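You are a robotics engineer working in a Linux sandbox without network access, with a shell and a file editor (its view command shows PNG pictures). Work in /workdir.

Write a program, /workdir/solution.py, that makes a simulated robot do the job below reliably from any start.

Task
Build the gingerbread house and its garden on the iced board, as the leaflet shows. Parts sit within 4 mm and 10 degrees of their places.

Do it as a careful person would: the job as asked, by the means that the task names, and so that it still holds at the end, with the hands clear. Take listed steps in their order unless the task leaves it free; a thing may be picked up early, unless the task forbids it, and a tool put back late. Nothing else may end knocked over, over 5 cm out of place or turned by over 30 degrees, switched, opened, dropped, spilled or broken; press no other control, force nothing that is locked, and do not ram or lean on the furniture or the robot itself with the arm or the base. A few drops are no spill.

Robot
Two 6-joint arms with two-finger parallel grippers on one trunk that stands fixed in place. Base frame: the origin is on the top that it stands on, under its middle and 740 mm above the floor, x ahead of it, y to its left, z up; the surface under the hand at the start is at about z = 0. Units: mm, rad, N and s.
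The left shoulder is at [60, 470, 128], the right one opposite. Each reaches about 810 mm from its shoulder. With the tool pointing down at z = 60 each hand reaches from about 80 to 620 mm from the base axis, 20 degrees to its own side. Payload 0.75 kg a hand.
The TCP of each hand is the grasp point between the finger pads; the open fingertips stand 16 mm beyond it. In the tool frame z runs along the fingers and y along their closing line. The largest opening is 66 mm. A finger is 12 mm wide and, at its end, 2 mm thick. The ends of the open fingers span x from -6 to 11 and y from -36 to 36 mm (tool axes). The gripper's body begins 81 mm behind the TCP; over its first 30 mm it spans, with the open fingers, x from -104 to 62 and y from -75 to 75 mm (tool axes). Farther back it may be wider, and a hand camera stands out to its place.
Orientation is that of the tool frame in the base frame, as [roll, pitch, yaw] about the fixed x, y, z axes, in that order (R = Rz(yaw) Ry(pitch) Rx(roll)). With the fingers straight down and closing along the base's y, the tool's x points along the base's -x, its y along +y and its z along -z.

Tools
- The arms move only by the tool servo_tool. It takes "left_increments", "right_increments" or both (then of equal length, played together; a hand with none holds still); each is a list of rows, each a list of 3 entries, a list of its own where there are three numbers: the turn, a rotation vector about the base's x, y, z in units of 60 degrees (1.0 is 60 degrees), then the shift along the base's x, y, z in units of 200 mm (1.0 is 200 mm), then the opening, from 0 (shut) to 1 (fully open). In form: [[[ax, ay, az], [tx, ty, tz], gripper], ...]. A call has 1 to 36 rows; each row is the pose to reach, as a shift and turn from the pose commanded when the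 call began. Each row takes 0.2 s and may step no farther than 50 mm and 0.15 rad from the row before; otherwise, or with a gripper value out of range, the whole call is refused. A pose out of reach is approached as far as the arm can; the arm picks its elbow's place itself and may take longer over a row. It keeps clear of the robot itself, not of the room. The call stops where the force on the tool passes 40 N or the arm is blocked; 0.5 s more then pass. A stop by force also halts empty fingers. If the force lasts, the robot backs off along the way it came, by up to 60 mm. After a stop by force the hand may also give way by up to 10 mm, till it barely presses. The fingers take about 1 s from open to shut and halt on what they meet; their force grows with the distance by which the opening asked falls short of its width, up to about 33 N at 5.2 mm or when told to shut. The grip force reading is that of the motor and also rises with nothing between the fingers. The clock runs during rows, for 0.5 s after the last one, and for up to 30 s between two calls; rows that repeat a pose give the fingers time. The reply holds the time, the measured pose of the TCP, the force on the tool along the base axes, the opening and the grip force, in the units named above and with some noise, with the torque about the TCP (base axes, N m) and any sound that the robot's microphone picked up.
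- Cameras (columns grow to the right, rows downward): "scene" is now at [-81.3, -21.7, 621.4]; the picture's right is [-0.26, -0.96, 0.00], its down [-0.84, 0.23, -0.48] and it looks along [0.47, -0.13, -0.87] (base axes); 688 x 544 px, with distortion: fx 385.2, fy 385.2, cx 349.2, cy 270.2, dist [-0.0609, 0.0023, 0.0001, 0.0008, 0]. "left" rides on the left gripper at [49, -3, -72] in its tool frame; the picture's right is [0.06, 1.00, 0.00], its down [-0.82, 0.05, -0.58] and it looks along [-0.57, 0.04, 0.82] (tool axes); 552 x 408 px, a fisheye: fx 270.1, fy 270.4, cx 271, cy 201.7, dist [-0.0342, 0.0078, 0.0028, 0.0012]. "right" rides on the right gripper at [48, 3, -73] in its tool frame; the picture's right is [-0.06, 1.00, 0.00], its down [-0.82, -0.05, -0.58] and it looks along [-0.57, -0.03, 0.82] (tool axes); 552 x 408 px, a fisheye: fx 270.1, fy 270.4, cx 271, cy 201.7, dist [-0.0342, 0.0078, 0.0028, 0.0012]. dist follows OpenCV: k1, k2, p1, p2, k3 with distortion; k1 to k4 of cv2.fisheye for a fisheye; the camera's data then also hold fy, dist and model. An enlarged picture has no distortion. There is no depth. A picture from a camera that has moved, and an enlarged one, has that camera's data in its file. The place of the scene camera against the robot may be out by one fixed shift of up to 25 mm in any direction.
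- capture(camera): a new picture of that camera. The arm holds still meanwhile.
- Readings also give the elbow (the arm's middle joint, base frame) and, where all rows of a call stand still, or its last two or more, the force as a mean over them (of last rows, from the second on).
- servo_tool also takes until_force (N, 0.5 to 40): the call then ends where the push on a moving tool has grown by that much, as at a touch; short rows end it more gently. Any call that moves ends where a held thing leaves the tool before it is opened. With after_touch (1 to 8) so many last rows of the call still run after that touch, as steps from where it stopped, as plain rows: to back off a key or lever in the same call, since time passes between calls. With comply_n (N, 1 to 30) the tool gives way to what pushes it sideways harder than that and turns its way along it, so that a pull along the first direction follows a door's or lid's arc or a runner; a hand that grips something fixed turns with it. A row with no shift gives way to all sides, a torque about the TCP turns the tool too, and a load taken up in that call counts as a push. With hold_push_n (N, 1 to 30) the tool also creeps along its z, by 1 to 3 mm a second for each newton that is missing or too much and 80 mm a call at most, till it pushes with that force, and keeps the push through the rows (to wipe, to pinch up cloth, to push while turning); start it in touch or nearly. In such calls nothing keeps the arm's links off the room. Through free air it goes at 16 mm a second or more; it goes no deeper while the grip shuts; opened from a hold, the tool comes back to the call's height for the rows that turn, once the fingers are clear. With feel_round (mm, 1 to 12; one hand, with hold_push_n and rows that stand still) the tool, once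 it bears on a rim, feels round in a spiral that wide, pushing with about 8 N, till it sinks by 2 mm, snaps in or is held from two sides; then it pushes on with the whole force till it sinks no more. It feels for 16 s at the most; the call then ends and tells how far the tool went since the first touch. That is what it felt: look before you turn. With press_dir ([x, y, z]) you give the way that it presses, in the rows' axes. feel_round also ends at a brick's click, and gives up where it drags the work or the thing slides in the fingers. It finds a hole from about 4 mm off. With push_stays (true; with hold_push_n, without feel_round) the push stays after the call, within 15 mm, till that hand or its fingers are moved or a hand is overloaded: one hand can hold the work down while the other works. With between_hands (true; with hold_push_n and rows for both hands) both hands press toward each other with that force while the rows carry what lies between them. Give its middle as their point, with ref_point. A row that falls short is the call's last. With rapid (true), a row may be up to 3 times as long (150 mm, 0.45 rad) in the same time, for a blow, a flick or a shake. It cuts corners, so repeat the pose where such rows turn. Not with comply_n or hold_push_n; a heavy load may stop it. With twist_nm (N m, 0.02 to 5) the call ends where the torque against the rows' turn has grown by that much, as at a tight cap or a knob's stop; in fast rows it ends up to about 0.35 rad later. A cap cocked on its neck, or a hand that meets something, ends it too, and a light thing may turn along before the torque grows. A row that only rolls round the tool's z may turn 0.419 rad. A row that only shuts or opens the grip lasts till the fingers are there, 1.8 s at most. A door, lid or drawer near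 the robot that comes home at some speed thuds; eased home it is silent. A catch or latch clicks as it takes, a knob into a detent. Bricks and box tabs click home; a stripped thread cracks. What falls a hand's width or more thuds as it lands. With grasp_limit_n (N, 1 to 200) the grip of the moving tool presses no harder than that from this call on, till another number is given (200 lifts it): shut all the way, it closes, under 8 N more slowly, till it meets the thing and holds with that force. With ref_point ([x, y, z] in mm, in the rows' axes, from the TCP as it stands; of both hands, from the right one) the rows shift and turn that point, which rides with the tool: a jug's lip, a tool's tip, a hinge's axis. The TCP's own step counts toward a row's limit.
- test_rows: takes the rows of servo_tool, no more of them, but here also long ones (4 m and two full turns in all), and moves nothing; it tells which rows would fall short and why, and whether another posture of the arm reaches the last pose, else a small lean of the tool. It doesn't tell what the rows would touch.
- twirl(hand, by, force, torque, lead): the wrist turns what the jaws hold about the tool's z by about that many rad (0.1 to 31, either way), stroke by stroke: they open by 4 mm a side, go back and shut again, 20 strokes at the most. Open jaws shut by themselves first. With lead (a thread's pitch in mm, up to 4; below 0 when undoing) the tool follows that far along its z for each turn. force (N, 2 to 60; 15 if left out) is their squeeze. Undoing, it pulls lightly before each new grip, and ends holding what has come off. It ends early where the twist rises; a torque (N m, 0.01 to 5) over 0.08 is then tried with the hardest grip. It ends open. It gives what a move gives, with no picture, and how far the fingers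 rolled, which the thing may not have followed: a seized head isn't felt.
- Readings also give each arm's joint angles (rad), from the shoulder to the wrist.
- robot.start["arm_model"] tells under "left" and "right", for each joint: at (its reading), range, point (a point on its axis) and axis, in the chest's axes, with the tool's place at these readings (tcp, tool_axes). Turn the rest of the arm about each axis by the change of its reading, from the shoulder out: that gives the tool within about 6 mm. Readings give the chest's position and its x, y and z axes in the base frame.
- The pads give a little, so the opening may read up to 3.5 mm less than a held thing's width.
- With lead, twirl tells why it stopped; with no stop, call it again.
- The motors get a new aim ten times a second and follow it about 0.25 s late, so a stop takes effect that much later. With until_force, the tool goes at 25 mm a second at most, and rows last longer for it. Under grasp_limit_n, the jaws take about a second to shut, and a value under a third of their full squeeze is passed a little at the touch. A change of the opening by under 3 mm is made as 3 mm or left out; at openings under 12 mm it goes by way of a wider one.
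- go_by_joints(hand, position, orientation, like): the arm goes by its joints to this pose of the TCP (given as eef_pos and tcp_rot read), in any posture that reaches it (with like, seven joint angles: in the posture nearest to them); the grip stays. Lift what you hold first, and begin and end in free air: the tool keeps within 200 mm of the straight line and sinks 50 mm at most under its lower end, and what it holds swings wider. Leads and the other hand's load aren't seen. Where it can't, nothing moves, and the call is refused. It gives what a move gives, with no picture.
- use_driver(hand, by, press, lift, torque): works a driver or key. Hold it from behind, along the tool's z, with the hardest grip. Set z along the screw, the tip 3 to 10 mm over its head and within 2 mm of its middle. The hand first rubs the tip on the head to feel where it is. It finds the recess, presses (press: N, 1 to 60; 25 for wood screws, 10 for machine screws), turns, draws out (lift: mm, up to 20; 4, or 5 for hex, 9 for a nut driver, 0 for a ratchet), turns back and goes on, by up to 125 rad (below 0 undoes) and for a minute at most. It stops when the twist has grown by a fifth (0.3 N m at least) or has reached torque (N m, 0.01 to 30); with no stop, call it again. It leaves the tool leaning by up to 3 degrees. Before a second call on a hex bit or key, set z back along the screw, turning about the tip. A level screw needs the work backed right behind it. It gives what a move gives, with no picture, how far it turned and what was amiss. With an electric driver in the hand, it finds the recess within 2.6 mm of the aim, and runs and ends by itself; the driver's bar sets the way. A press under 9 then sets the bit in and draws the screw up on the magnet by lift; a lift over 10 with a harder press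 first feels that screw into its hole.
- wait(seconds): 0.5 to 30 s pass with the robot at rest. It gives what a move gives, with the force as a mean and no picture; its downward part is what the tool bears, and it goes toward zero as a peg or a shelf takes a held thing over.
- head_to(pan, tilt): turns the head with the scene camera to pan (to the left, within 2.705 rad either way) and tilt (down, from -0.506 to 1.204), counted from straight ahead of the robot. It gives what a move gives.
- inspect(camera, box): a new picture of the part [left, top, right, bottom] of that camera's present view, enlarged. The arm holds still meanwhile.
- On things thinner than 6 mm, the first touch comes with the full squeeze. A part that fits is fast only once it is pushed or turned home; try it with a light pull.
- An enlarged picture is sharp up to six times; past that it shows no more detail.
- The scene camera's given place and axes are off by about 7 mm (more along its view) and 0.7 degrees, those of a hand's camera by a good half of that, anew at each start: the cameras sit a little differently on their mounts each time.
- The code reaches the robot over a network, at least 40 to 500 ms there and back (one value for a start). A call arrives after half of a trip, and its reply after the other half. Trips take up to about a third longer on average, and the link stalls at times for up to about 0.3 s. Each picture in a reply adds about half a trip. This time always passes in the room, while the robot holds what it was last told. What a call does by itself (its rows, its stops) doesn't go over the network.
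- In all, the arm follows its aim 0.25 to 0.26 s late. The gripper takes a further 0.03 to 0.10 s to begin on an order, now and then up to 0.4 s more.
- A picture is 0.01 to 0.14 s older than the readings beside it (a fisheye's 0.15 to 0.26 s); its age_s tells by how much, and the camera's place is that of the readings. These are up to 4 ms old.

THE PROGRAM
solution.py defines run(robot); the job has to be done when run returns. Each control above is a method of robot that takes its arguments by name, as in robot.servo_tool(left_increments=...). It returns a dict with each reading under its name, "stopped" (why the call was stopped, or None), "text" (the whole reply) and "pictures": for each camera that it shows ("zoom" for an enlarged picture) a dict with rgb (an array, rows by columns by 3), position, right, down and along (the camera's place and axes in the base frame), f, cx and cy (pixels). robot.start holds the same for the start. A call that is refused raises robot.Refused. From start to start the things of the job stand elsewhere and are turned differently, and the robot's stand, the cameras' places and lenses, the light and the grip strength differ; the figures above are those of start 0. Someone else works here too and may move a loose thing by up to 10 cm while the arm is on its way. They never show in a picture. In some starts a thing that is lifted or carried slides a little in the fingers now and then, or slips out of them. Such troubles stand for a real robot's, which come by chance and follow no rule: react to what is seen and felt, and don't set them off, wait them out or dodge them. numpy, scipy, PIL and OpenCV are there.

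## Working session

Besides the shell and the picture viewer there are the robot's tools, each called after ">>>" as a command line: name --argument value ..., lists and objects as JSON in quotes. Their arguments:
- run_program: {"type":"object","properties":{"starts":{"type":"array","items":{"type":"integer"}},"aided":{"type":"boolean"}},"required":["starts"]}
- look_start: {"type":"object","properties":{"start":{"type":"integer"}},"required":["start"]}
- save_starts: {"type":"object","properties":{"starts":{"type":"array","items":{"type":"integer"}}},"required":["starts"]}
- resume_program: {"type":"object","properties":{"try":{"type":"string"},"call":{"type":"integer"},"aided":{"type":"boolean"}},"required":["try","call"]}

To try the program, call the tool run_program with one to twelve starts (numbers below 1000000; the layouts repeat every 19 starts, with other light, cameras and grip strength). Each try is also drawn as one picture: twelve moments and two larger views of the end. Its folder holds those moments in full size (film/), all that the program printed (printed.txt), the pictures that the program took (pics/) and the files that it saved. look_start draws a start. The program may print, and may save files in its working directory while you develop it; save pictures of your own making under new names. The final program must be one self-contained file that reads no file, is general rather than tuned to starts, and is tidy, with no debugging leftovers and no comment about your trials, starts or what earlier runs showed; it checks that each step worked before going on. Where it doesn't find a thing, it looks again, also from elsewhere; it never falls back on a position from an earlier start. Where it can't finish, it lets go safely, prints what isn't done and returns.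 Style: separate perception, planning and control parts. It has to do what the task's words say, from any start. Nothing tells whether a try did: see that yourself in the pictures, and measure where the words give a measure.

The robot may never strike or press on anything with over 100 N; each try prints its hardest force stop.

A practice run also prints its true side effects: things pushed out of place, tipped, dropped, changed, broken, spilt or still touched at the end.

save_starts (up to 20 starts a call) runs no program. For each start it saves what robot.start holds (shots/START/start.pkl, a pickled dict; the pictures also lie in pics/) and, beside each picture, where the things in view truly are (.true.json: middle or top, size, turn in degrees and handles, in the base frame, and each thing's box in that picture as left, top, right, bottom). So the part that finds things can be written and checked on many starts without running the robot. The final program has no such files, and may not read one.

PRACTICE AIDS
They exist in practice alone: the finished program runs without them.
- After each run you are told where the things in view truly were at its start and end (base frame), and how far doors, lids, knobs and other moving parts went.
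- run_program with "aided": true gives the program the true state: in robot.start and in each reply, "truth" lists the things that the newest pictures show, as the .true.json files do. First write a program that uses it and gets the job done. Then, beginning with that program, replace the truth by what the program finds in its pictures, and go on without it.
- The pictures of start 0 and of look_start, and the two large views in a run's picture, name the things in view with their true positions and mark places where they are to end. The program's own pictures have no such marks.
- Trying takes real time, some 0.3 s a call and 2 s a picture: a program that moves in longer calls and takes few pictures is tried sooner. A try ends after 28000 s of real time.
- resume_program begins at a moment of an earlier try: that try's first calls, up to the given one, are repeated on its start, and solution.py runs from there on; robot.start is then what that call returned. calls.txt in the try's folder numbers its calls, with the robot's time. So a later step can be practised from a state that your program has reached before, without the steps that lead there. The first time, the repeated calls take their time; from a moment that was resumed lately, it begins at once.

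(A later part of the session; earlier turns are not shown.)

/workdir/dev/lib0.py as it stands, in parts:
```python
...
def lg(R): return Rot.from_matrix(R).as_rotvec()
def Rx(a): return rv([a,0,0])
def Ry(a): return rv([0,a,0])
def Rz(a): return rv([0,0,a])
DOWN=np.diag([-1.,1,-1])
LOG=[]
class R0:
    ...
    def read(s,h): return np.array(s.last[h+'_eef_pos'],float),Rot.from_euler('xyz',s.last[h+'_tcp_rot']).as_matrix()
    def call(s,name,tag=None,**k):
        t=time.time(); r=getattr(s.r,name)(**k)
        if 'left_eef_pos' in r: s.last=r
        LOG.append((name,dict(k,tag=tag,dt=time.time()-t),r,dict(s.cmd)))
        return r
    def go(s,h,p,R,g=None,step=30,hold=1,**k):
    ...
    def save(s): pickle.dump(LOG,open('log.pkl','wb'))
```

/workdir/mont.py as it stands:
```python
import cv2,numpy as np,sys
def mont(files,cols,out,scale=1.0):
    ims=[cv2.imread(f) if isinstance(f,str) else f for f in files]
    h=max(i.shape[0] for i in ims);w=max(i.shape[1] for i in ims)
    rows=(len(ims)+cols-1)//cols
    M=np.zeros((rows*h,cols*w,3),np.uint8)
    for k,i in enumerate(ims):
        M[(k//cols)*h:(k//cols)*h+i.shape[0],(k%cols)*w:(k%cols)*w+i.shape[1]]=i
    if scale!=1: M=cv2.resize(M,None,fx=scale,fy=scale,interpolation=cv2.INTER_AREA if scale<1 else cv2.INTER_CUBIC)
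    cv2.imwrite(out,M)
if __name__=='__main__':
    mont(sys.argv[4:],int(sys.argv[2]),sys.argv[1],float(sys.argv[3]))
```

```bash
cd /workdir; cat > dev/kin0.py <<'E'
import numpy as np
from lib0 import *
SH={'left':np.array([60,470,128.]),'right':np.array([60,-470,128.])}
SG={'left':np.array([-1,1,1,-1,1,-1.]),'right':np.ones(6)}
def fk(h,q):
    R=Rz(q[0])@Ry(q[1]); p=SH[h]+R@[60,0,300]
    R=R@Ry(q[2]); p=p+R@[0,0,300]
    R=R@Rz(q[3])@Ry(q[4])@Rz(q[5])
    return p+R@[0,0,200],R
def rq(r,h):
    return np.delete(np.array(r[h+'_joint angles']),2)*SG[h]
def ik(h,p,R,q0):
    q=q0.copy()
    for _ in range(30):
        a,A=fk(h,q); e=np.r_[p-a,200*lg(R@A.T)]
        J=np.zeros((6,6))
        for i in range(6):
            d=np.zeros(6); d[i]=1e-5; b,B=fk(h,q+d); J[:,i]=np.r_[b-a,200*lg(B@A.T)]/1e-5
        q+=np.linalg.solve(J,e)
        if np.abs(e).max()<1e-4:break
    return q
E
cd dev; python3 - <<'E'
from kin0 import *
L=pickle.load(open('../runs/003_start2/log.pkl','rb'))
np.set_printoptions(suppress=True,linewidth=200,precision=1)
for n,k,r,c in L[:42]:
    h='left'; q=rq(r,h); p,R=fk(h,q)
    P=np.array(r[h+'_eef_pos']); Q=Rot.from_euler('xyz',r[h+'_tcp_rot']).as_matrix()
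    qr=ik(h,P,Q,q)
    if c is None: print(p-P,lg(R@Q.T)*1e3); q0=qr; continue
    qc=ik(h,*c[h],q)
    if n=='servo_tool' and k is L[2][1]: q0=qc
    print(p-P,'cmd',(qc-q0)*1e3,'read',(qr-q0)*1e3,'err',(qr-qc)*1e3,r['time_s'])
E
```

```text
[ 0.6 -0.4 -0.1] [ 0.4  0.4 -0.8]
[ 0.3  0.1 -0.4] cmd [-842.6   74.9 -140.2   -1.6   54.3 -842.9] read [-846.3   72.3 -140.4    7.2   59.5 -848.4] err [-3.7 -2.6 -0.2  8.8  5.2 -5.5] 2.8
[ 0.  -0.  -0.6] cmd [0. 0. 0. 0. 0. 0.] read [-1.9  1.3 -0.6 11.8  8.1  0. ] err [-1.9  1.3 -0.6 11.8  8.1  0. ] 5.7
[ 0.1 -0.3 -0.7] cmd [ 0.  0.  0.  0. -0.  0.] read [-1.9  2.  -2.6 11.8  9.4 -0. ] err [-1.9  2.  -2.6 11.8  9.4 -0. ] 6.8
[ 0.3 -0.4 -0.2] cmd [ 0.  0.  0.  0. -0.  0.] read [-2.2  3.1 -4.9 11.8 10.6 -0.3] err [-2.2  3.1 -4.9 11.8 10.6 -0.3] 7.9
[ 0.2 -0.3 -0.4] cmd [ 1.8  1.6 -2.9  0.   1.3  1.8] read [ -2.1   7.3 -13.4  11.8  15.   -0.2] err [ -3.9   5.7 -10.5  11.8  13.7  -2. ] 9.0
[-0.2 -0.5  0.2] cmd [ 3.6  3.2 -5.8  0.   2.6  3.6] read [ -1.3   8.7 -16.   11.8  16.2  -1.5] err [ -4.8   5.5 -10.2  11.8  13.6  -5.1] 10.1
[-0.3 -0.5 -0.8] cmd [ 5.4  4.9 -8.8  0.   3.9  5.4] read [ -1.1   8.8 -15.8  11.8  15.9  -1.3] err [-6.5  3.9 -7.  11.8 12.  -6.7] 11.2
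[-0.6 -0.4 -0.4] cmd [  7.2   6.5 -11.8   0.    5.3   7.2] read [ -1.   14.3 -20.7  12.8  19.2  -1.1] err [-8.2  7.8 -8.9 12.8 13.9 -8.3] 12.3
[-0.3 -0.4 -0.9] cmd [  8.9   8.2 -14.8   0.    6.6   8.9] read [  0.7  16.6 -22.7  12.3  16.8   0.5] err [-8.3  8.4 -7.8 12.3 10.2 -8.5] 13.4
[-0.6 -0.2 -0.9] cmd [ 10.7   9.9 -17.9   0.    8.   10.7] read [  2.   18.6 -26.2  12.3  18.4   1.9] err [-8.7  8.7 -8.3 12.3 10.4 -8.8] 14.5
[-0.7 -0.2 -0.7] cmd [  8.9   8.2 -14.8   0.    6.6   8.9] read [  2.2  18.6 -25.6  12.3  17.7   2.1] err [ -6.7  10.4 -10.7  12.3  11.1  -6.9] 15.6
[-0.6 -0.5 -0.5] cmd [  7.2   6.5 -11.8   0.    5.3   7.2] read [  2.2  18.5 -24.6  12.3  16.9   2. ] err [ -4.9  11.9 -12.8  12.3  11.7  -5.1] 16.6
[-0.7 -0.5 -0.4] cmd [ 5.4  4.9 -8.8  0.   3.9  5.4] read [  2.4  18.6 -24.5  12.3  16.7   2.2] err [ -3.   13.7 -15.7  12.3  12.8  -3.1] 17.8
[-0.3 -0.3 -1.1] cmd [ 3.6  3.2 -5.8  0.   2.6  3.6] read [  2.1  19.3 -21.4  12.8  14.8   1.9] err [ -1.5  16.1 -15.6  12.8  12.2  -1.7] 18.9
[ 0.5 -0.2 -1. ] cmd [ 1.8  1.6 -2.9 -0.   1.3  1.8] read [ -0.3  18.3 -19.3  12.8  13.7  -0.5] err [ -2.1  16.7 -16.4  12.8  12.4  -2.3] 19.9
[-0.3 -0.3 -0.9] cmd [ 0. -0.  0. -0.  0. -0.] read [ -2.9  19.1 -20.4  12.8  14.1  -1.1] err [ -2.9  19.1 -20.4  12.8  14.1  -1.1] 21.0
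[-0.2  0.  -1.3] cmd [-1.8 -1.6  2.9 -0.  -1.3 -1.8] read [ -3.3  21.3 -23.7  13.3  17.1  -1.4] err [ -1.5  22.9 -26.5  13.3  18.3   0.4] 22.1
[ 0.  -0.3 -1. ] cmd [-3.6 -3.2  5.7 -0.  -2.5 -3.6] read [-2.9 19.5  1.4 11.5  2.5 -2.4] err [ 0.7 22.6 -4.2 11.5  5.1  1.2] 23.2
[ 0.1 -0.4 -1. ] cmd [-3.6 -2.5  1.1  0.   1.3 -3.6] read [-3.  18.7  2.8 11.5  1.9 -2.5] err [ 0.6 21.2  1.7 11.5  0.6  1.1] 24.3
[ 0.6 -0.1 -1.1] cmd [-3.6 -1.8 -3.5  0.   5.3 -3.6] read [-4.4 19.4  1.3 12.5  6.6 -2.8] err [-0.8 21.2  4.7 12.5  1.3  0.8] 25.4
[ 0.3 -0.4 -0. ] cmd [-3.6 -1.1 -8.1  0.   9.2 -3.6] read [ -3.5  18.6 -13.3  12.   20.1  -1.8] err [ 0.1 19.7 -5.2 12.  10.9  1.8] 26.5
[ 0.  -0.3 -0.4] cmd [ -3.6  -0.3 -12.8  -0.   13.2  -3.6] read [ -4.   18.2 -18.9  11.8  25.2  -2.2] err [-0.4 18.5 -6.1 11.8 12.   1.4] 27.6
[ 0.  -0.2 -0.1] cmd [ -3.6   0.5 -17.6   0.   17.2  -3.6] read [ -4.6  20.5 -32.9  13.2  34.4  -2.5] err [ -1.   20.  -15.2  13.2  17.2   1.1] 28.7
[ 0.1 -0.3 -0.2] cmd [ -3.6   1.3 -22.5   0.   21.2  -3.6] read [ -4.4  20.4 -40.1  12.7  39.8  -2.3] err [ -0.8  19.1 -17.7  12.7  18.6   1.3] 29.8
[ 0.6 -0.1 -0. ] cmd [ -3.6   0.5 -17.6  -0.   17.2  -3.6] read [ -5.3  19.  -38.   12.1  37.1  -4.3] err [ -1.7  18.6 -20.4  12.1  20.   -0.7] 30.9
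[ 0.7 -0.2 -1. ] cmd [ -3.6  -0.3 -12.8  -0.   13.2  -3.6] read [ -5.8  18.4 -36.6  13.3  32.9  -3.5] err [ -2.2  18.8 -23.8  13.3  19.7   0.1] 31.9
[-0.2 -0.5 -0.5] cmd [-3.6 -1.1 -8.1 -0.   9.2 -3.6] read [ -6.3  18.3 -26.6  13.8  25.   -4.1] err [ -2.8  19.4 -18.5  13.8  15.8  -0.5] 33.0
[-0.3 -0.7 -0.3] cmd [-3.6 -1.8 -3.5  0.   5.3 -3.6] read [ -5.9  19.  -13.3  13.4  17.3  -3.8] err [-2.3 20.8 -9.9 13.4 12.1 -0.2] 34.1
[-0.3 -0.5 -0.6] cmd [-3.6 -2.5  1.1  0.   1.3 -3.6] read [ -6.   18.  -10.6  13.4  15.5  -4. ] err [ -2.4  20.5 -11.7  13.4  14.2  -0.4] 35.2
[-0.2 -0.3 -0.6] cmd [-3.6 -3.2  5.7  0.  -2.5 -3.6] read [-5.6 19.6 -6.4 12.  12.2 -3.8] err [ -2.1  22.8 -12.1  12.   14.8  -0.2] 36.3
[ 0.2 -0.2 -0.8] cmd [-3.6 -3.8 10.2  0.  -6.4 -3.6] read [-6.7 19.8  1.7 12.4  5.9 -4.9] err [-3.1 23.6 -8.5 12.4 12.3 -1.4] 37.4
[-0.3 -0.4 -0.8] cmd [ -3.6  -4.4  14.6   0.  -10.2  -3.6] read [-7.6 19.   3.1 12.4  5.3 -5.9] err [ -4.   23.4 -11.6  12.4  15.5  -2.3] 38.5
[-0.6 -0.4 -1.3] cmd [  2.7   1.1   4.9 -16.9  -1.4   0.9] read [-7.2 20.2 -7.8  0.8 18.  -5.4] err [ -9.9  19.1 -12.7  17.7  19.4  -6.3] 39.6
[-0.4 -0.3 -0.9] cmd [  8.9   6.7  -5.  -33.9   7.6   5.1] read [ -2.5  21.2 -22.7 -15.3  25.8  -2.6] err [-11.4  14.5 -17.7  18.5  18.2  -7.7] 40.7
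[-0.3 -0.7 -0.8] cmd [ 15.1  12.5 -15.  -50.7  16.7   9.1] read [  4.3  26.4 -32.9 -31.9  38.5   2.2] err [-10.8  14.  -17.9  18.8  21.8  -6.9] 41.8
[-0.6 -0.5 -0.5] cmd [  8.9   6.7  -5.  -33.9   7.6   5.1] read [  4.4  25.8 -11.8 -21.4  18.3   2.9] err [-4.5 19.1 -6.8 12.5 10.7 -2.3] 42.9
[ 0.3 -0.5 -0.7] cmd [  2.7   1.1   4.9 -16.9  -1.4   0.9] read [-1.2 26.2 -4.  -4.   9.5 -1.9] err [-3.9 25.2 -8.9 13.  10.9 -2.7] 44.0
[-0.2 -0.4 -0.9] cmd [ -3.6  -4.4  14.6   0.  -10.2  -3.6] read [-8.  25.2 -1.8 15.1  6.3 -5. ] err [ -4.4  29.6 -16.5  15.1  16.6  -1.4] 45.1
[-0.2 -0.4 -1.1] cmd [ -9.9  -9.7  24.3  17.  -19.   -8.3] read [-12.6  26.2   9.6  27.7  -5.2  -6.9] err [ -2.8  35.9 -14.6  10.8  13.7   1.4] 46.2
[-0.1 -0.4  0.1] cmd [-16.2 -14.8  33.8  34.  -27.5 -13.3] read [-17.2  27.7  13.3  43.   -7.   -9.7] err [ -1.   42.5 -20.4   9.   20.5   3.6] 47.2
[ 0.3 -0.2 -0. ] cmd [-16.2 -14.8  33.8  34.  -27.5 -13.3] read [-17.9  25.4  16.6  42.9  -7.9 -10.5] err [ -1.8  40.2 -17.2   9.   19.6   2.8] 52.9
```

```bash
cd /workdir; python3 mont.py v/a.png 2 1 runs/003_start2/pics/05*.png
```

```text
(no output)
```

View /workdir/v/a.png

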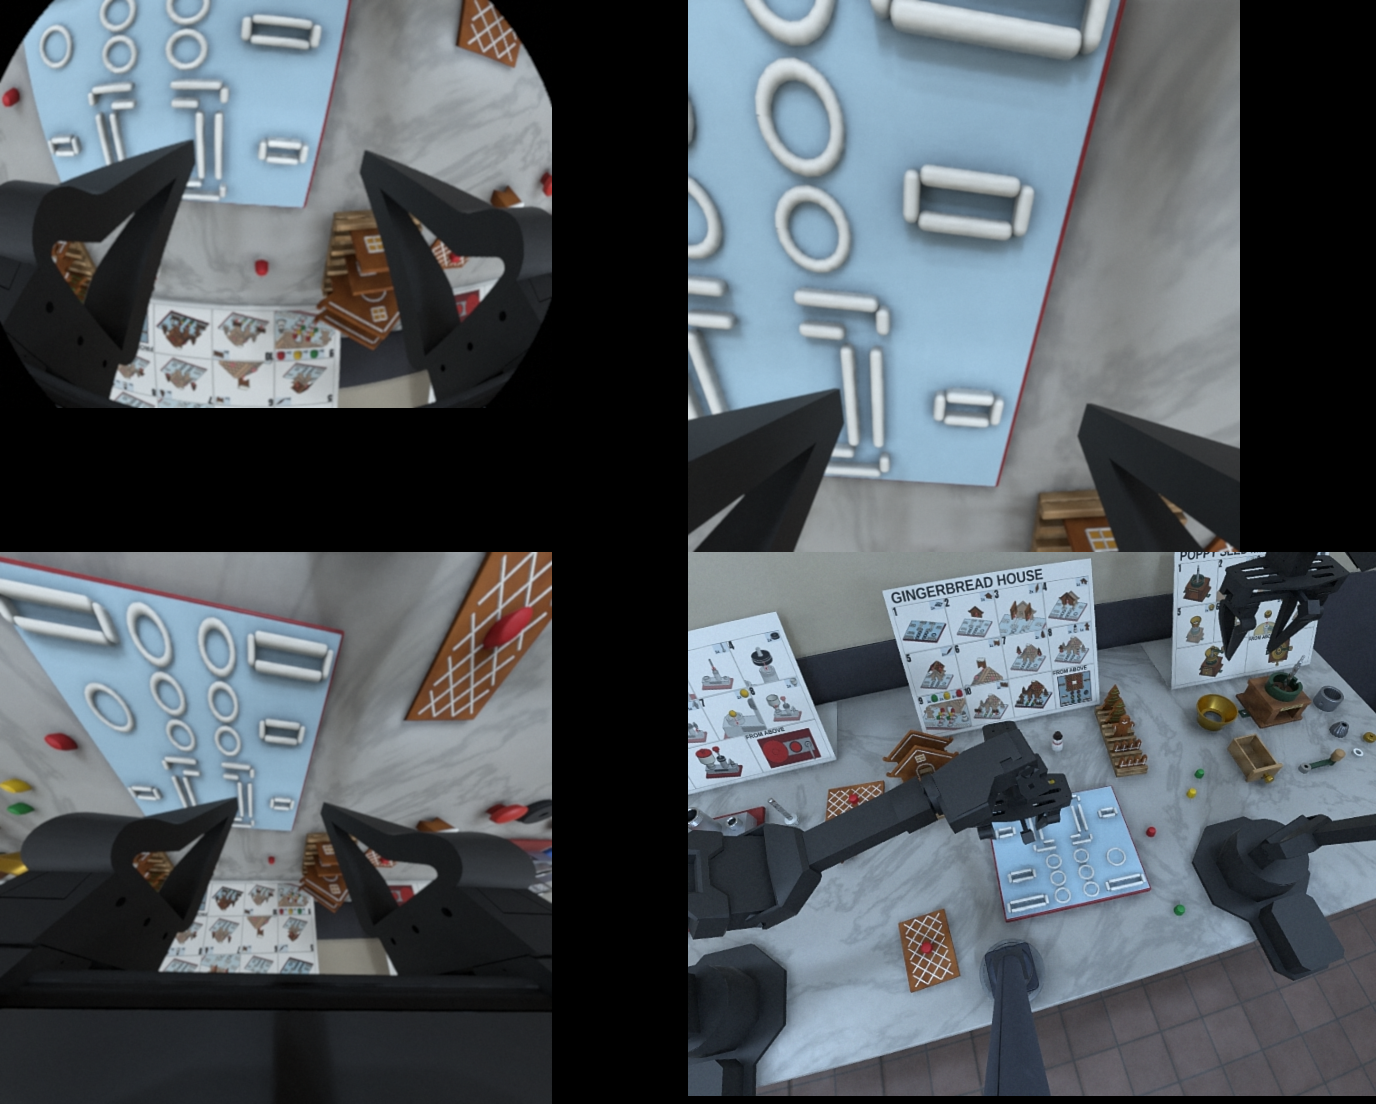

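```bash
cd /workdir; cat dev/lib0.py > solution.py; grep -v "^from lib0" dev/kin0.py >> solution.py; cat >> solution.py <<'E'
def gj(a,h,p,R):
    e=Rot.from_matrix(R).as_euler('xyz')
    r=a.call('go_by_joints',hand=h,position=list(map(float,p)),orientation=list(map(float,e)))
    a.cmd[h]=(np.array(p,float),R); print('gj',a.read(h)[0]-p,r['stopped'])
def zoomat(a,p,half,tag):
    c=SC
    d=np.array(p)-c['position']; x=d@c['right']/(d@c['along']); y=d@c['down']/(d@c['along']); r2=x*x+y*y; k=1+c['dist'][0]*r2+c['dist'][1]*r2*r2
    u=c['cx']+c['f']*x*k; v=c['cy']+c['f']*y*k; s=half*c['f']/(d@c['along'])
    a.call('inspect',tag=tag,camera='scene',box=[int(u-s*1.27),int(v-s),int(u+s*1.27),int(v+s)])
def run(robot):
    global SC
    a=R0(robot); SC=robot.start['pictures']['scene']
    zoomat(a,[194,-145,12],140,'board')
    for x in (-60,60):
        for y in (-80,0,80):
            zoomat(a,[194+x,-145+y,12],65,'boardtile')
    h='left'
    for P,R in (([330,200,230],DOWN),([330,0,200],Rx(-.5)@DOWN)):
        gj(a,h,P,R)
        q0=ik(h,*a.cmd[h],rq(a.last,h))
        for d in [0,10,20,30,40,50,60,70,65,60,55,50,45,40,35,30,25,20,10,0,-10,-20,-15,-10,-5,0,5,10,15,20,25,30,35,40,50]:
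            q=q0+d*1e-3*np.array([1,1,-1,1,1,1])
            a.go(h,*fk(h,q)); LOG[-1][1]['q']=q
    for R in (Ry(-.9)@DOWN,Rz(-np.pi/2)@DOWN,Rx(-np.pi/2)@DOWN,Ry(.7)@Rx(-np.pi/2)@DOWN,Ry(.7-np.pi/2)@Rx(-np.pi/2)@DOWN):
        a.go(h,[280,0,260],R,g=.3)
        zoomat(a,np.array([280,0,260])-R[:,2]*80,120,'grip')
    a.save()
E
```

```text
(no output)
```

>>> run_program --starts '[2]'

```text
start 2: the program ran to its end; ended at 99 s after 89 calls; force stops 0; side effects: none; picture: runs/004_start2/film.png
truly, at the start (base frame, mm): iced cake board middle [194.0, -145.0, 11.0], turned -93.0 degrees; window gable middle [463.0, 84.0, 62.0], turned -84.0 degrees; door gable middle [422.0, 79.0, 62.0], turned -84.0 degrees; gingerbread wall middle [338.0, 70.0, 40.0], turned -84.0 degrees; gingerbread wall middle [380.0, 75.0, 40.0], turned -84.0 degrees; gingerbread roof middle [413.0, 237.0, 10.0], turned -5.0 degrees; gingerbread roof middle [78.0, 129.0, 10.0], turned -86.0 degrees; gingerbread chimney middle [293.0, 258.0, 20.0], turned -70.0 degrees; gingerbread tree middle [459.0, -352.0, 50.0], turned -96.0 degrees; gingerbread tree middle [501.0, -356.0, 50.0], turned -96.0 degrees; gingerbread man middle [418.0, -347.0, 44.0], turned -96.0 degrees; sugar snowman middle [436.0, -206.0, 24.0], turned 97.0 degrees; gingerbread fence middle [334.0, -338.0, 29.0], turned -96.0 degrees; gingerbread fence middle [376.0, -343.0, 29.0], turned -96.0 degrees; red gumdrop middle [182.0, -319.0, 9.0], turned -10.0 degrees; red gumdrop middle [422.0, -58.0, 9.0], turned -92.0 degrees
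truly, at the end (base frame, mm): iced cake board middle [194.0, -145.0, 11.0], turned -93.0 degrees; window gable middle [463.0, 84.0, 62.0], turned -84.0 degrees; door gable middle [422.0, 79.0, 62.0], turned -84.0 degrees; gingerbread wall middle [338.0, 70.0, 40.0], turned -84.0 degrees; gingerbread wall middle [380.0, 75.0, 40.0], turned -84.0 degrees; gingerbread roof middle [413.0, 237.0, 10.0], turned -5.0 degrees; gingerbread roof middle [78.0, 129.0, 10.0], turned -86.0 degrees; gingerbread chimney middle [293.0, 258.0, 20.0], turned -70.0 degrees; gingerbread tree middle [459.0, -352.0, 50.0], turned -96.0 degrees; gingerbread tree middle [501.0, -356.0, 50.0], turned -96.0 degrees; gingerbread man middle [418.0, -347.0, 44.0], turned -96.0 degrees; sugar snowman middle [436.0, -206.0, 24.0], turned 97.0 degrees; gingerbread fence middle [334.0, -338.0, 29.0], turned -96.0 degrees; gingerbread fence middle [376.0, -343.0, 29.0], turned -96.0 degrees; red gumdrop middle [182.0, -319.0, 9.0], turned -10.0 degrees; red gumdrop middle [422.0, -58.0, 9.0], turned -92.0 degrees
0.1] [ 1.99  1.1  -0.08] F [6.0, -7.0, 2.2] None []
left [351.9  11.1 189.8] err [  2.    0.4 -21.4] [ 2.11  1.32 -0.22] F [6.8, -7.6, 2.2] None []
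left [348.8   9.4 191.3] err [  3.   -0.2 -24.2] [ 2.21  1.14 -0.29] F [7.1, -8.7, 1.5] None []
left [345.7   7.8 192.7] err [  3.2   0.  -26.1] [2.37 1.37 0.14] F [7.8, -7.9, 1.6] None []
left [342.6   6.1 194.2] err [  2.4   0.5 -25.1] [2.08 1.59 0.18] F [7.9, -9.6, 1.6] None []
left [336.3   3.  197.1] err [  2.7   0.5 -25.1] [2.34 1.37 0.03] F [5.8, -8.3, 1.4] None []
left [330.   0. 200.] err [  2.1  -0.9 -25.7] [ 2.55  1.2  -0.23] F [6.6, -8.9, 1.2] None []
left [323.7  -2.9 202.9] err [  2.5  -1.2 -25.7] [2.39 1.47 0.03] F [6.5, -6.5, 0.9] None []
left [317.3  -5.7 205.8] err [  2.3  -1.9 -25.4] [ 2.58  1.15 -0.23] F [6.6, -9.6, 1.5] None []
left [320.5  -4.3 204.4] err [  0.6  -2.4 -24.2] [ 2.09  1.48 -0.15] F [6.1, -9.2, 2.9] None []
left [323.7  -2.9 202.9] err [ -0.7  -1.  -23.2] [ 2.22  1.47 -0.2 ] F [-0.6, -0.6, -2.0] None []
left [326.8  -1.5 201.5] err [ -0.6  -0.7 -21.5] [ 1.72  1.45 -0.  ] F [0.7, -2.4, -1.4] None []
left [330.   0. 200.] err [ -1.6  -0.7 -20.1] [1.62 1.44 0.19] F [-0.7, 0.9, -2.5] None []
left [333.2   1.5 198.5] err [ -1.9   0.  -18.8] [1.47 1.29 0.15] F [-1.1, 1.3, -1.8] None []
left [336.3   3.  197.1] err [ -2.    0.6 -17.7] [1.48 0.92 0.11] F [-1.9, 1.4, -2.4] None []
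left [339.4   4.6 195.6] err [ -2.9   1.  -13.6] [ 1.38  0.88 -0.17] F [-5.2, 6.4, -3.5] None []
left [342.6   6.1 194.2] err [ -1.9   1.8 -12.3] [ 0.99  0.79 -0.1 ] F [-5.1, 5.2, -2.6] None []
left [345.7   7.8 192.7] err [-2.9  1.  -8. ] [ 0.6   0.86 -0.03] F [-5.5, 7.9, -2.7] None []
left [348.8   9.4 191.3] err [-3.6  0.7 -8.3] [0.72 0.87 0.1 ] F [-6.7, 7.9, -3.3] None []
left [351.9  11.1 189.8] err [-3.6  1.4 -7.7] [0.72 0.77 0.17] F [-3.5, 4.5, -1.2] None []
left [355.   12.7 188.4] err [-3.7  1.2 -8.3] [0.84 0.59 0.19] F [-6.3, 6.5, -2.1] None []
left [361.2  16.2 185.5] err [-3.5  1.9 -8. ] [ 0.62  0.76 -0.07] F [-5.8, 7.1, -2.7] None []
left [280.   0. 260.] err [ 17.3   5.2 -24.7] [-3.61 11.13 -2.38] F [-1.8, 9.6, -4.1] None []
left [280.   0. 260.] err [ 14.1   4.  -24.7] [ 0.77 -2.53 21.32] F [-3.6, 5.8, -1.9] None []
left [280.   0. 260.] err [ 17.4   2.7 -36.3] [ 4.3  22.72  0.25] F [5.4, -5.6, -2.5] None []
left [280.   0. 260.] err [ 14.1   4.1 -32.7] [ 3.62 22.28 -1.44] F [-1.0, 1.5, -1.3] None []
left [280.   0. 260.] err [ 18.1   1.9 -35.1] [ 3.17 22.84  2.5 ] F [4.6, -5.6, -1.7] None []
```

```bash
cd /workdir; d=$(ls -d runs/* | tail -1); echo $d; grep gj $d/printed.txt; cd dev; python3 - <<E
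from kin0 import *
L=pickle.load(open('../$d/log.pkl','rb'))
np.set_printoptions(suppress=True,linewidth=200,precision=0)
import matplotlib
E
python3 - <<E
from kin0 import *
L=pickle.load(open('../$d/log.pkl','rb'))
np.set_printoptions(suppress=True,linewidth=200,precision=0)
q0=None;i=0
for n,k,r,c in L:
    if 'q' in k:
        if i%35==0: q0=k['q']; print('q0',(q0*1000))
        i+=1
        print(round((k['q']-q0)[0]*1e3),(rq(r,'left')-k['q'])*1e3*np.array([1,1,-1,1,1,1]))
import sys; sys.path.append('..')
from mont import mont
mont([r['pictures']['zoom']['rgb'][:,:,::-1] for n,k,r,c in L if k.get('tag')=='grip'],3,'../v/a.png')
E
```

```text
runs/004_start2
gj [-0.6  2.4 -5.7] None
gj [-0.5  4.9 -8.6] None
q0 [-785.   74. 1473.    0. 1595. -785.]
0 [  1.   1. -18.  -0.  -8.   3.]
10 [ -7.   7. -10.  -0.  -6.  -3.]
20 [ -5.   5. -15.  -1.  -9.  -1.]
30 [ -4.   4. -13.  -2.  -7.  -1.]
40 [ -4.   5. -12.  -2.  -7.   1.]
50 [-2.  7. -8. -1. -1.  0.]
60 [-3.  6. -9. -2. -2. -1.]
70 [ -6.   3. -12.  -2.  -7.  -2.]
65 [-3.  9. -7.  3. -2.  1.]
60 [ 2. 14. -2. -1. -2.  6.]
55 [ 0. 19.  1.  4.  3.  4.]
50 [ 2. 24.  6.  1.  6.  5.]
45 [ 0. 29.  6.  4.  4.  3.]
40 [ 0. 34.  5.  5.  6.  1.]
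35 [ 1. 38.  9. -0. 11.  5.]
30 [ 1. 39.  7. -2.  7.  5.]
25 [ 1. 44. 10.  3. 10.  4.]
20 [ 6. 40.  4.  1.  8.  8.]
10 [ 5. 36. -1.  2.  1.  7.]
0 [ 8. 36.  2. -2.  2. 10.]
-10 [ 4. 39.  5.  3.  5.  8.]
-20 [ 4. 40.  6.  3.  6.  6.]
-15 [ 2. 35.  1. -2.  1.  4.]
-10 [ 1. 29. -4. -6.  3.  3.]
-5 [-1. 24. -9. -4. -2.  1.]
0 [ -2.  19. -12.  -5.  -3.  -2.]
5 [ -5.  14. -17.  -0.  -8.  -4.]
10 [ -2.   9. -19.  -5. -10.   0.]
15 [ -3.   5. -20.  -5.  -8.  -1.]
20 [ -1.   0. -18.  -4.  -2.   2.]
25 [ -3.  -1. -20.  -6.  -2.  -1.]
30 [ -4.  -3. -21.  -6.  -5.  -2.]
35 [ -2.  -4. -21. -11.  -7.   0.]
40 [ -7.   3. -14.  -7.  -3.  -4.]
50 [ -5.   0. -17.  -6.  -3.  -2.]
q0 [-946.  359. 1252. -315. 1133. -869.]
0 [  4.   6. -13.   4.   3.  -0.]
10 [ -3.   6. -15.   1.  -3.  -0.]
20 [ -4.   3. -23.  -2. -10.  -4.]
30 [ -2.   7. -14.   1.   1.  -1.]
40 [ -3.   6. -17.  -4.  -4.  -2.]
50 [-3.  8. -9.  1.  2. -5.]
60 [ -2.   9. -14.  -2.  -4.   1.]
70 [ -0.   4. -22.  -5.  -9.   3.]
65 [  3.  12. -14.   4.   1.   6.]
60 [ 3. 17. -7.  2.  6.  8.]
55 [ 3. 22. -2.  5.  8. -1.]
50 [ 2. 27.  1.  3.  2. -0.]
45 [ 4. 32.  1.  1.  4.  2.]
40 [-0. 36. -3.  4.  3.  2.]
35 [ 3. 41.  1.  2.  5.  5.]
30 [ 3. 44. -1.  4. -1. 10.]
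25 [ 3. 49. -2.  6. -1.  3.]
20 [ 4. 43. -5.  0. -3.  4.]
10 [ 4. 45. -2.  3.  2.  6.]
0 [-0. 48.  1.  8.  3.  5.]
-10 [ 1. 49.  0.  2.  1.  1.]
-20 [-1. 50.  5.  9.  4.  2.]
-15 [-1. 45. -2. -2. -1.  3.]
-10 [-2. 40. -7.  0. -1.  1.]
-5 [ -0.  35. -12.  -5.  -4.   1.]
0 [ -2.  28. -15.  -3.  -7.  -2.]
5 [ -1.  23. -20.  -4. -11.  -0.]
10 [ -3.  18. -23.   3. -14.  -1.]
15 [ -4.  13. -20.   2.  -5.   1.]
20 [ -1.  10. -23.  -3.  -8.   8.]
25 [ -1.   7. -16.  -7.  -4.   3.]
30 [ -4.   5. -17.  -5.  -6.  -2.]
35 [ -4.   2. -20.  -1.  -6.  -6.]
40 [ -5.   4. -18.   3.  -5.  -5.]
50 [ -1.   1. -23.  -7.  -8.   6.]Traceback (most recent call last):
  File "<stdin>", line 4, in <module>
ModuleNotFoundError: No module named 'matplotlib'
```

View /workdir/v/a.png

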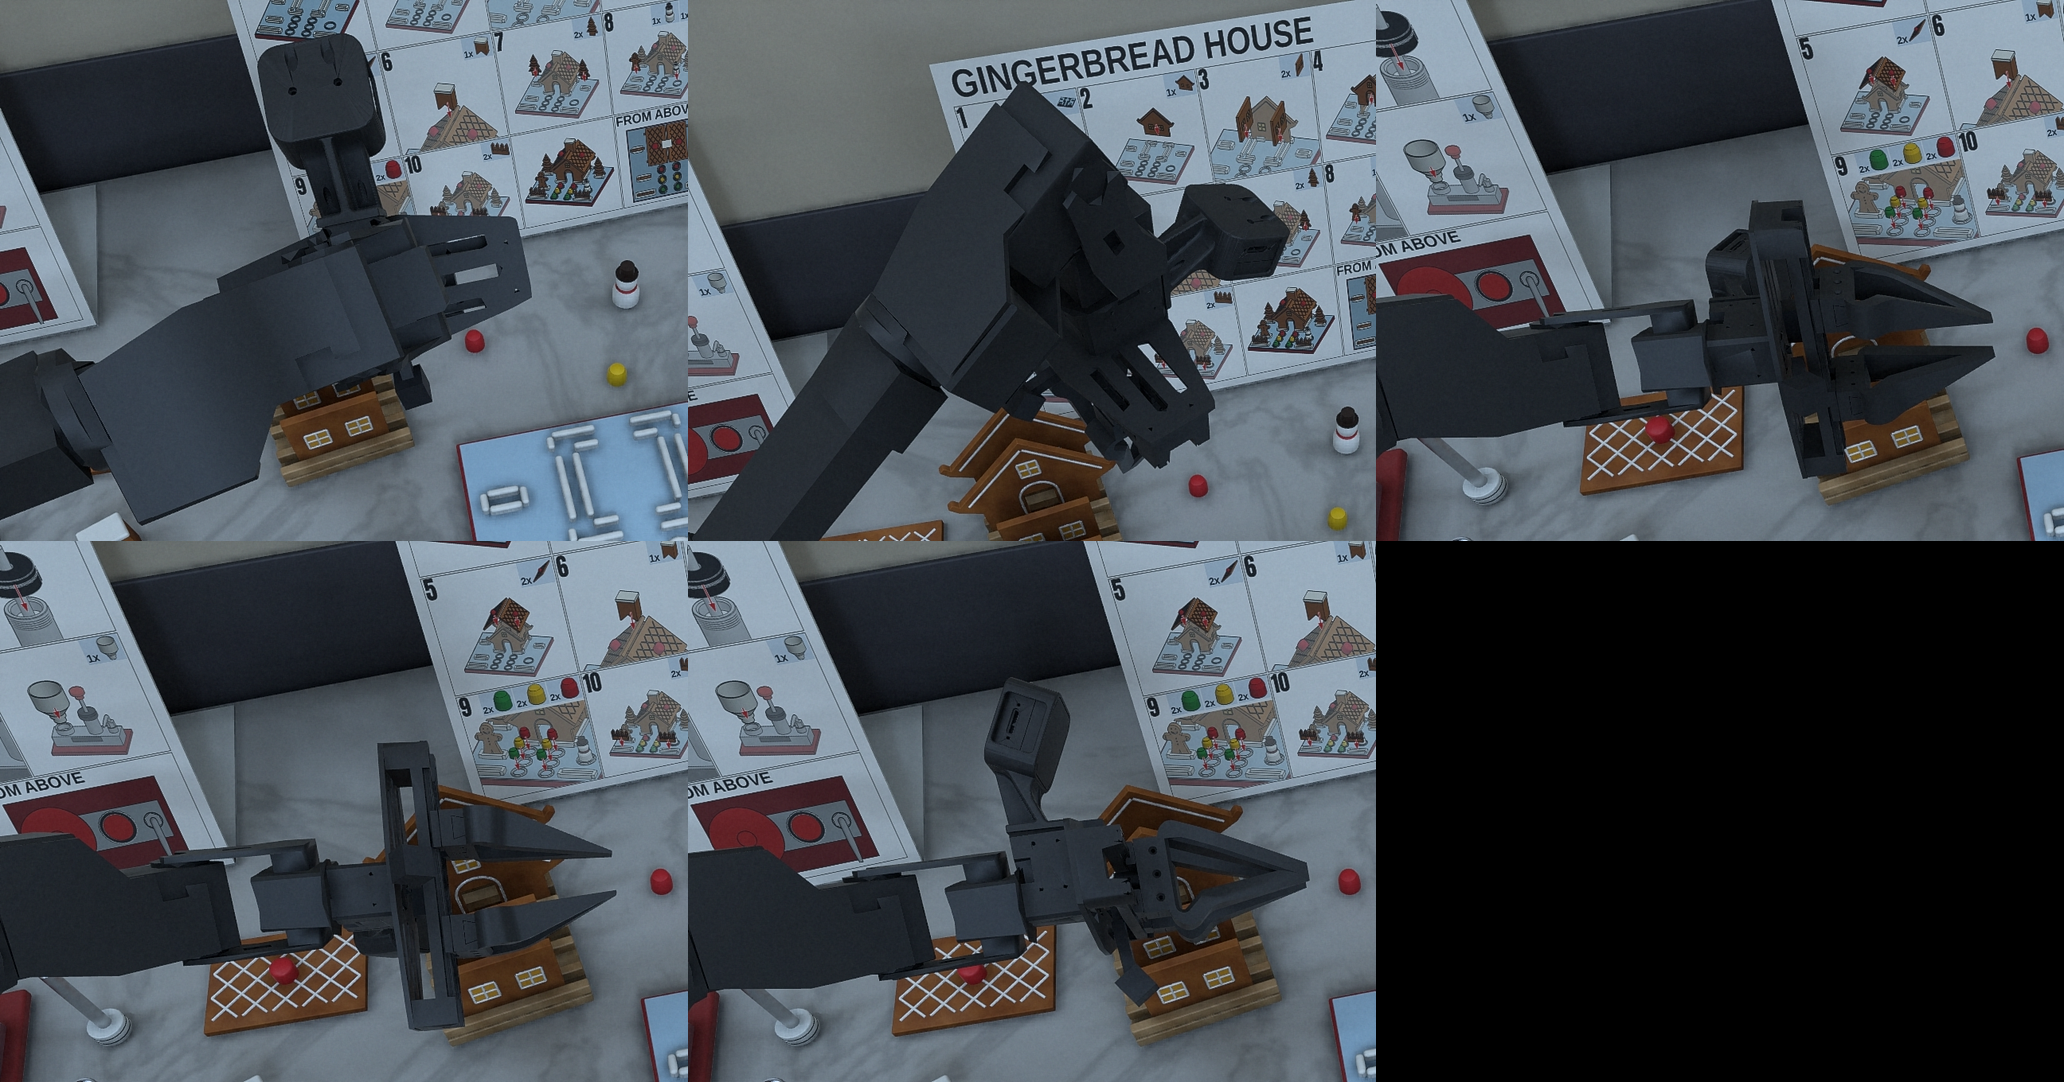

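```bash
cd /workdir/dev; python3 - <<E
from kin0 import *
L=pickle.load(open('../runs/004_start2/log.pkl','rb'))
np.set_printoptions(suppress=True,linewidth=200,precision=3)
S=[l for l in L if l[0]=='servo_tool']
for n,k,r,c in S[-5:]:
    print(len(k['left_increments']),np.array(k['left_increments'][-1][0]),np.array(k['left_increments'][-1][1]),r['time_s'],[l for l in r['text'].split('\n') if not l.startswith(('right','chest','head','left_co','left_wr','left_gr','left_fi','left_el'))])
print([ (r['left_tcp_rot'],r['left_joint angles']) for n,k,r,c in S[:4]])
print(list(S[0][2].keys()))
import sys; sys.path.append('..')
from mont import mont
mont([r['pictures']['zoom']['rgb'][:,:,::-1] for n,k,r,c in L if k.get('tag')=='boardtile'],3,'../v/a.png')
E
```

```text
10 [ 0.375 -0.818  0.202] [-0.406 -0.081  0.372] 84.0 ['time_s: 84.0', 'left_eef_pos: [297.3, 5.2, 235.3]', 'left_tcp_rot: [-3.054, 0.705, -3.12]', 'left_joint angles: [1.335, 0.365, 0.0, 1.208, -0.679, 1.346, 1.403]', "left hand out of reach, approached as far as the arm can: row 8 (row 8: the arm would meet the robot's body; short by 10.0 mm and 0.087 rad)", "left joints allow a turn about the tool's z of: [4.363, -1.571]"]
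16 [ 0.671  0.671 -1.389] [0. 0. 0.] 87.4 ['time_s: 87.4', 'left_eef_pos: [294.1, 4.0, 235.3]', 'left_tcp_rot: [3.096, -0.005, 1.943]', 'left_joint angles: [1.122, 0.81, 0.0, 0.265, -0.051, 2.07, -0.101]', 'left hand out of reach, approached as far as the arm can: row 12 (row 12: the arm is stretched; short by 1.0 mm and 0.052 rad)', "left joints allow a turn about the tool's z of: [2.967, -3.142]"]
19 [-1.155  1.155  1.155] [0. 0. 0.] 92.2 ['time_s: 92.2', 'left_eef_pos: [297.4, 2.7, 223.7]', 'left_tcp_rot: [-1.651, -0.396, -3.121]', 'left_joint angles: [0.841, 0.188, 0.0, 1.998, 2.07, 0.871, -0.372]', "left joints allow a turn about the tool's z of: [2.618, -3.316]"]
7 [0.    0.668 0.   ] [0. 0. 0.] 94.6 ['time_s: 94.6', 'left_eef_pos: [294.1, 4.1, 227.3]', 'left_tcp_rot: [-1.693, -1.087, -3.07]', 'left_joint angles: [0.836, 0.187, 0.0, 1.998, 2.056, 0.906, 0.328]', "left joints allow a turn about the tool's z of: [3.316, -2.618]"]
15 [ 0.  -1.5  0. ] [0. 0. 0.] 98.6 ['time_s: 98.6', 'left_eef_pos: [298.1, 1.9, 224.9]', 'left_tcp_rot: [-1.641, 0.472, -3.142]', 'left_joint angles: [0.859, 0.178, 0.0, 2.018, 2.142, 0.841, -1.29]', "left joints allow a turn about the tool's z of: [1.745, -4.363]"]
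[([3.134, -0.006, 3.14], [0.784, 0.075, 0.0, 1.491, 0.0, 1.587, 0.782]), ([3.119, -0.007, 3.14], [0.782, 0.091, 0.0, 1.473, -0.01, 1.599, 0.778]), ([3.106, -0.009, 3.14], [0.77, 0.099, 0.0, 1.468, -0.019, 1.606, 0.766]), ([3.093, -0.011, 3.14], [0.759, 0.108, 0.0, 1.456, -0.028, 1.618, 0.756])]
['stopped', 'text', 'time_s', 'left_eef_pos', 'left_tcp_rot', 'left_contact_force', 'left_mean force', 'left_wrist_torque', 'left_grip_width', 'left_finger_force', 'left_joint angles', 'left_elbow', 'right_eef_pos', 'right_tcp_rot', 'right_contact_force', 'right_mean force', 'right_wrist_torque', 'right_grip_width', 'right_finger_force', 'right_joint angles', 'right_elbow', "left joints allow a turn about the tool's z of", 'chest position', 'chest axes', 'head pan, tilt', 'pictures']
```

View /workdir/v/a.png

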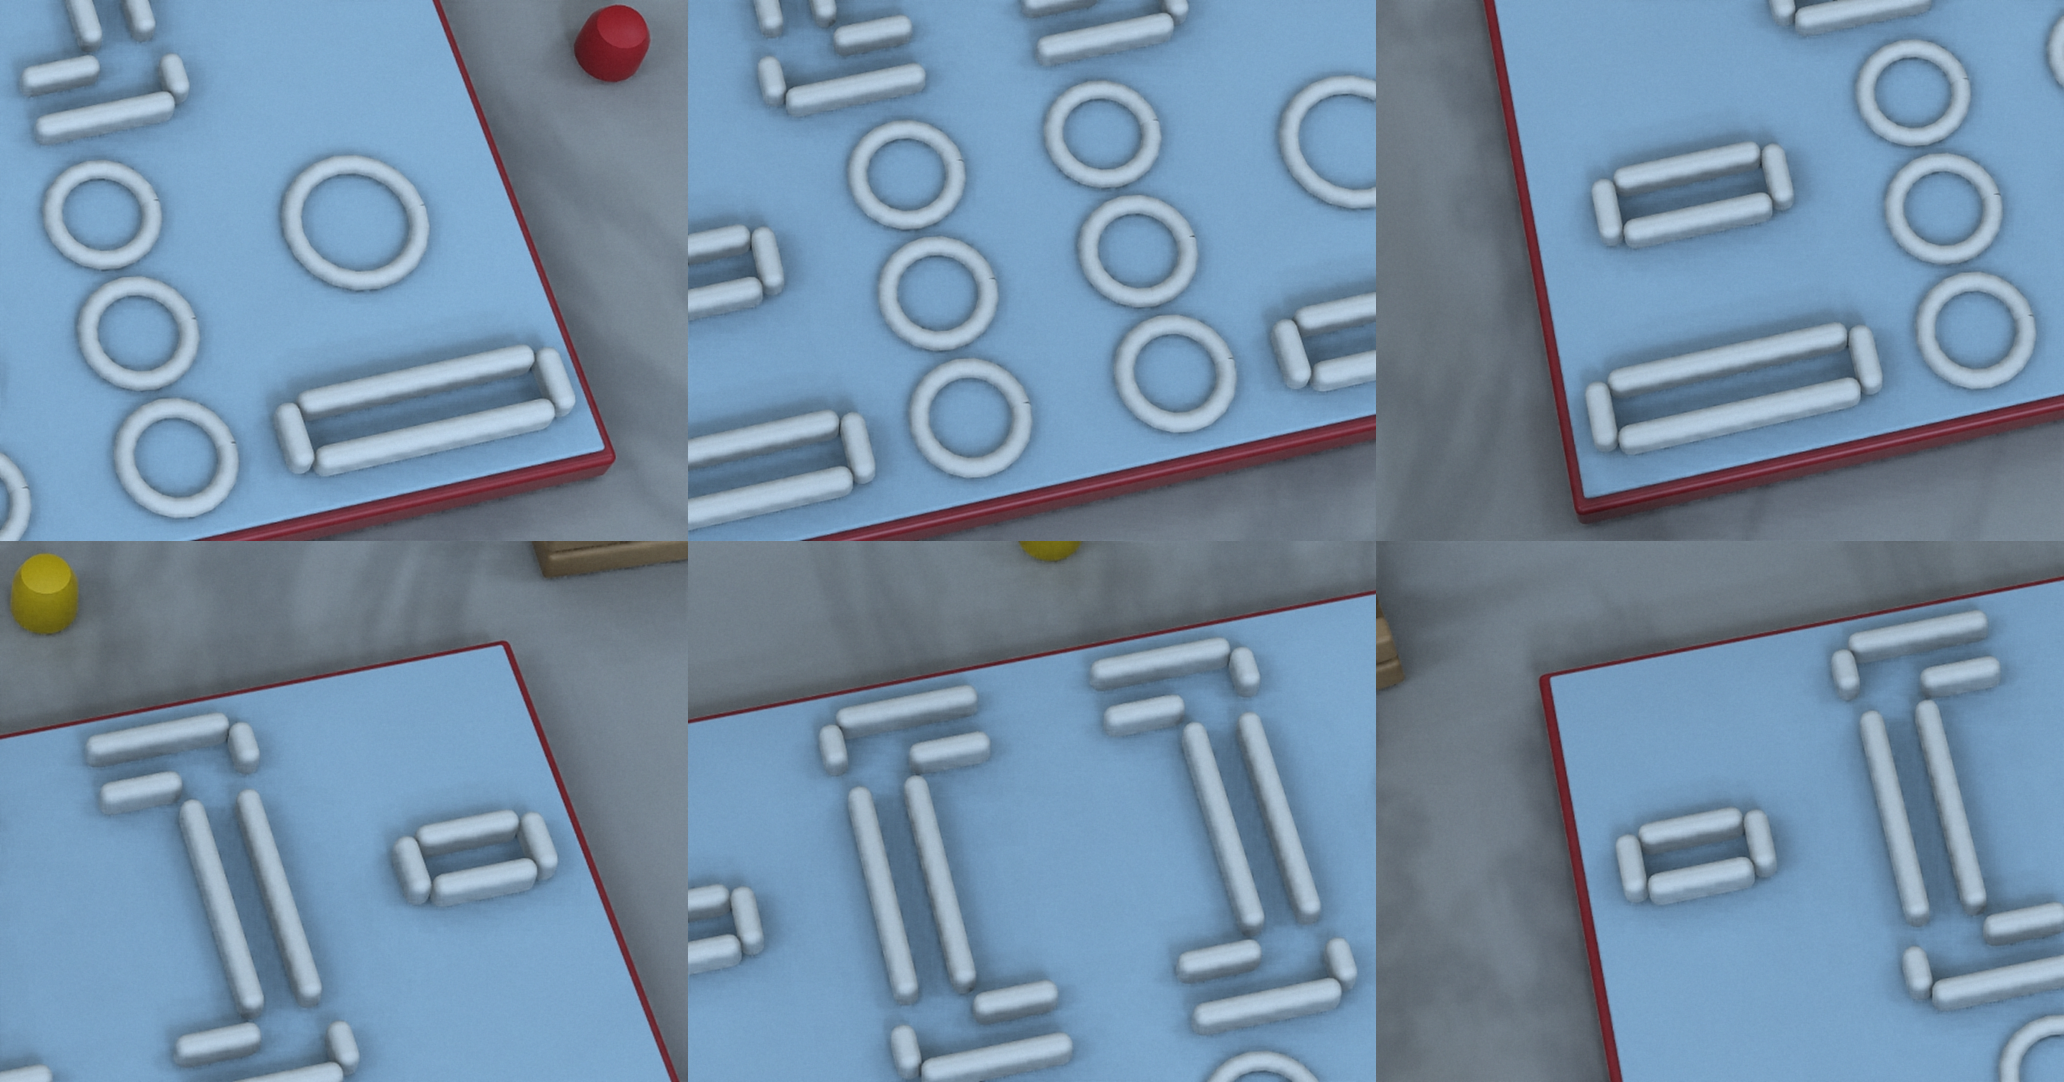

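```bash
cd /workdir/dev; python3 - <<E
from kin0 import *
L=pickle.load(open('../runs/004_start2/log.pkl','rb'))
np.set_printoptions(suppress=True,linewidth=200,precision=4)
S=[l[2] for l in L if l[0]=='servo_tool']
for k in ['right_eef_pos','right_tcp_rot','right_joint angles','right_contact_force','right_elbow']:
    A=np.array([s[k] for s in S]); A=np.abs(A) if 'rot' in k else A; print(k,A.mean(0),A.std(0))
print(sorted(set(s['right_joint angles'][3] for s in S)))
print(sorted(set(s['right_tcp_rot'][1] for s in S)))
D=[]
for s in S[:70]:
    q=rq(s,'left'); p,R=fk('left',q); P=np.array(s['left_eef_pos']); Q=Rot.from_euler('xyz',s['left_tcp_rot']).as_matrix()
    D.append(np.r_[p-P,lg(R@Q.T)*1e3])
print(np.mean(D,0),np.std(D,0))
print([k for k in L[2][2]])
E
```

```text
right_eef_pos [ 271.8627 -420.8987  337.1453] [0.0813 0.2955 0.1948]
right_tcp_rot [3.1405 0.0062 3.1413] [0.0005 0.001  0.0009]
right_joint angles [ 0.225  -0.3957  0.      1.5944  0.0026  1.95    0.2243] [0.0019 0.0007 0.     0.0009 0.0005 0.     0.0009]
right_contact_force [0.1    0.0987 0.0133] [0.7586 0.5415 0.7182]
right_elbow [   0.956 -483.56   428.   ] [0.0496 0.4964 0.    ]
[1.593, 1.595]
[-0.007, -0.005]
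[ 0.2338 -0.4223 -0.308  -0.3011  0.5182 -1.049 ] [0.2527 0.228  0.3734 1.0296 1.0348 1.0278]
['stopped', 'text', '7.24 times; it has an f, cx and cy of its own', 'pictures']
```

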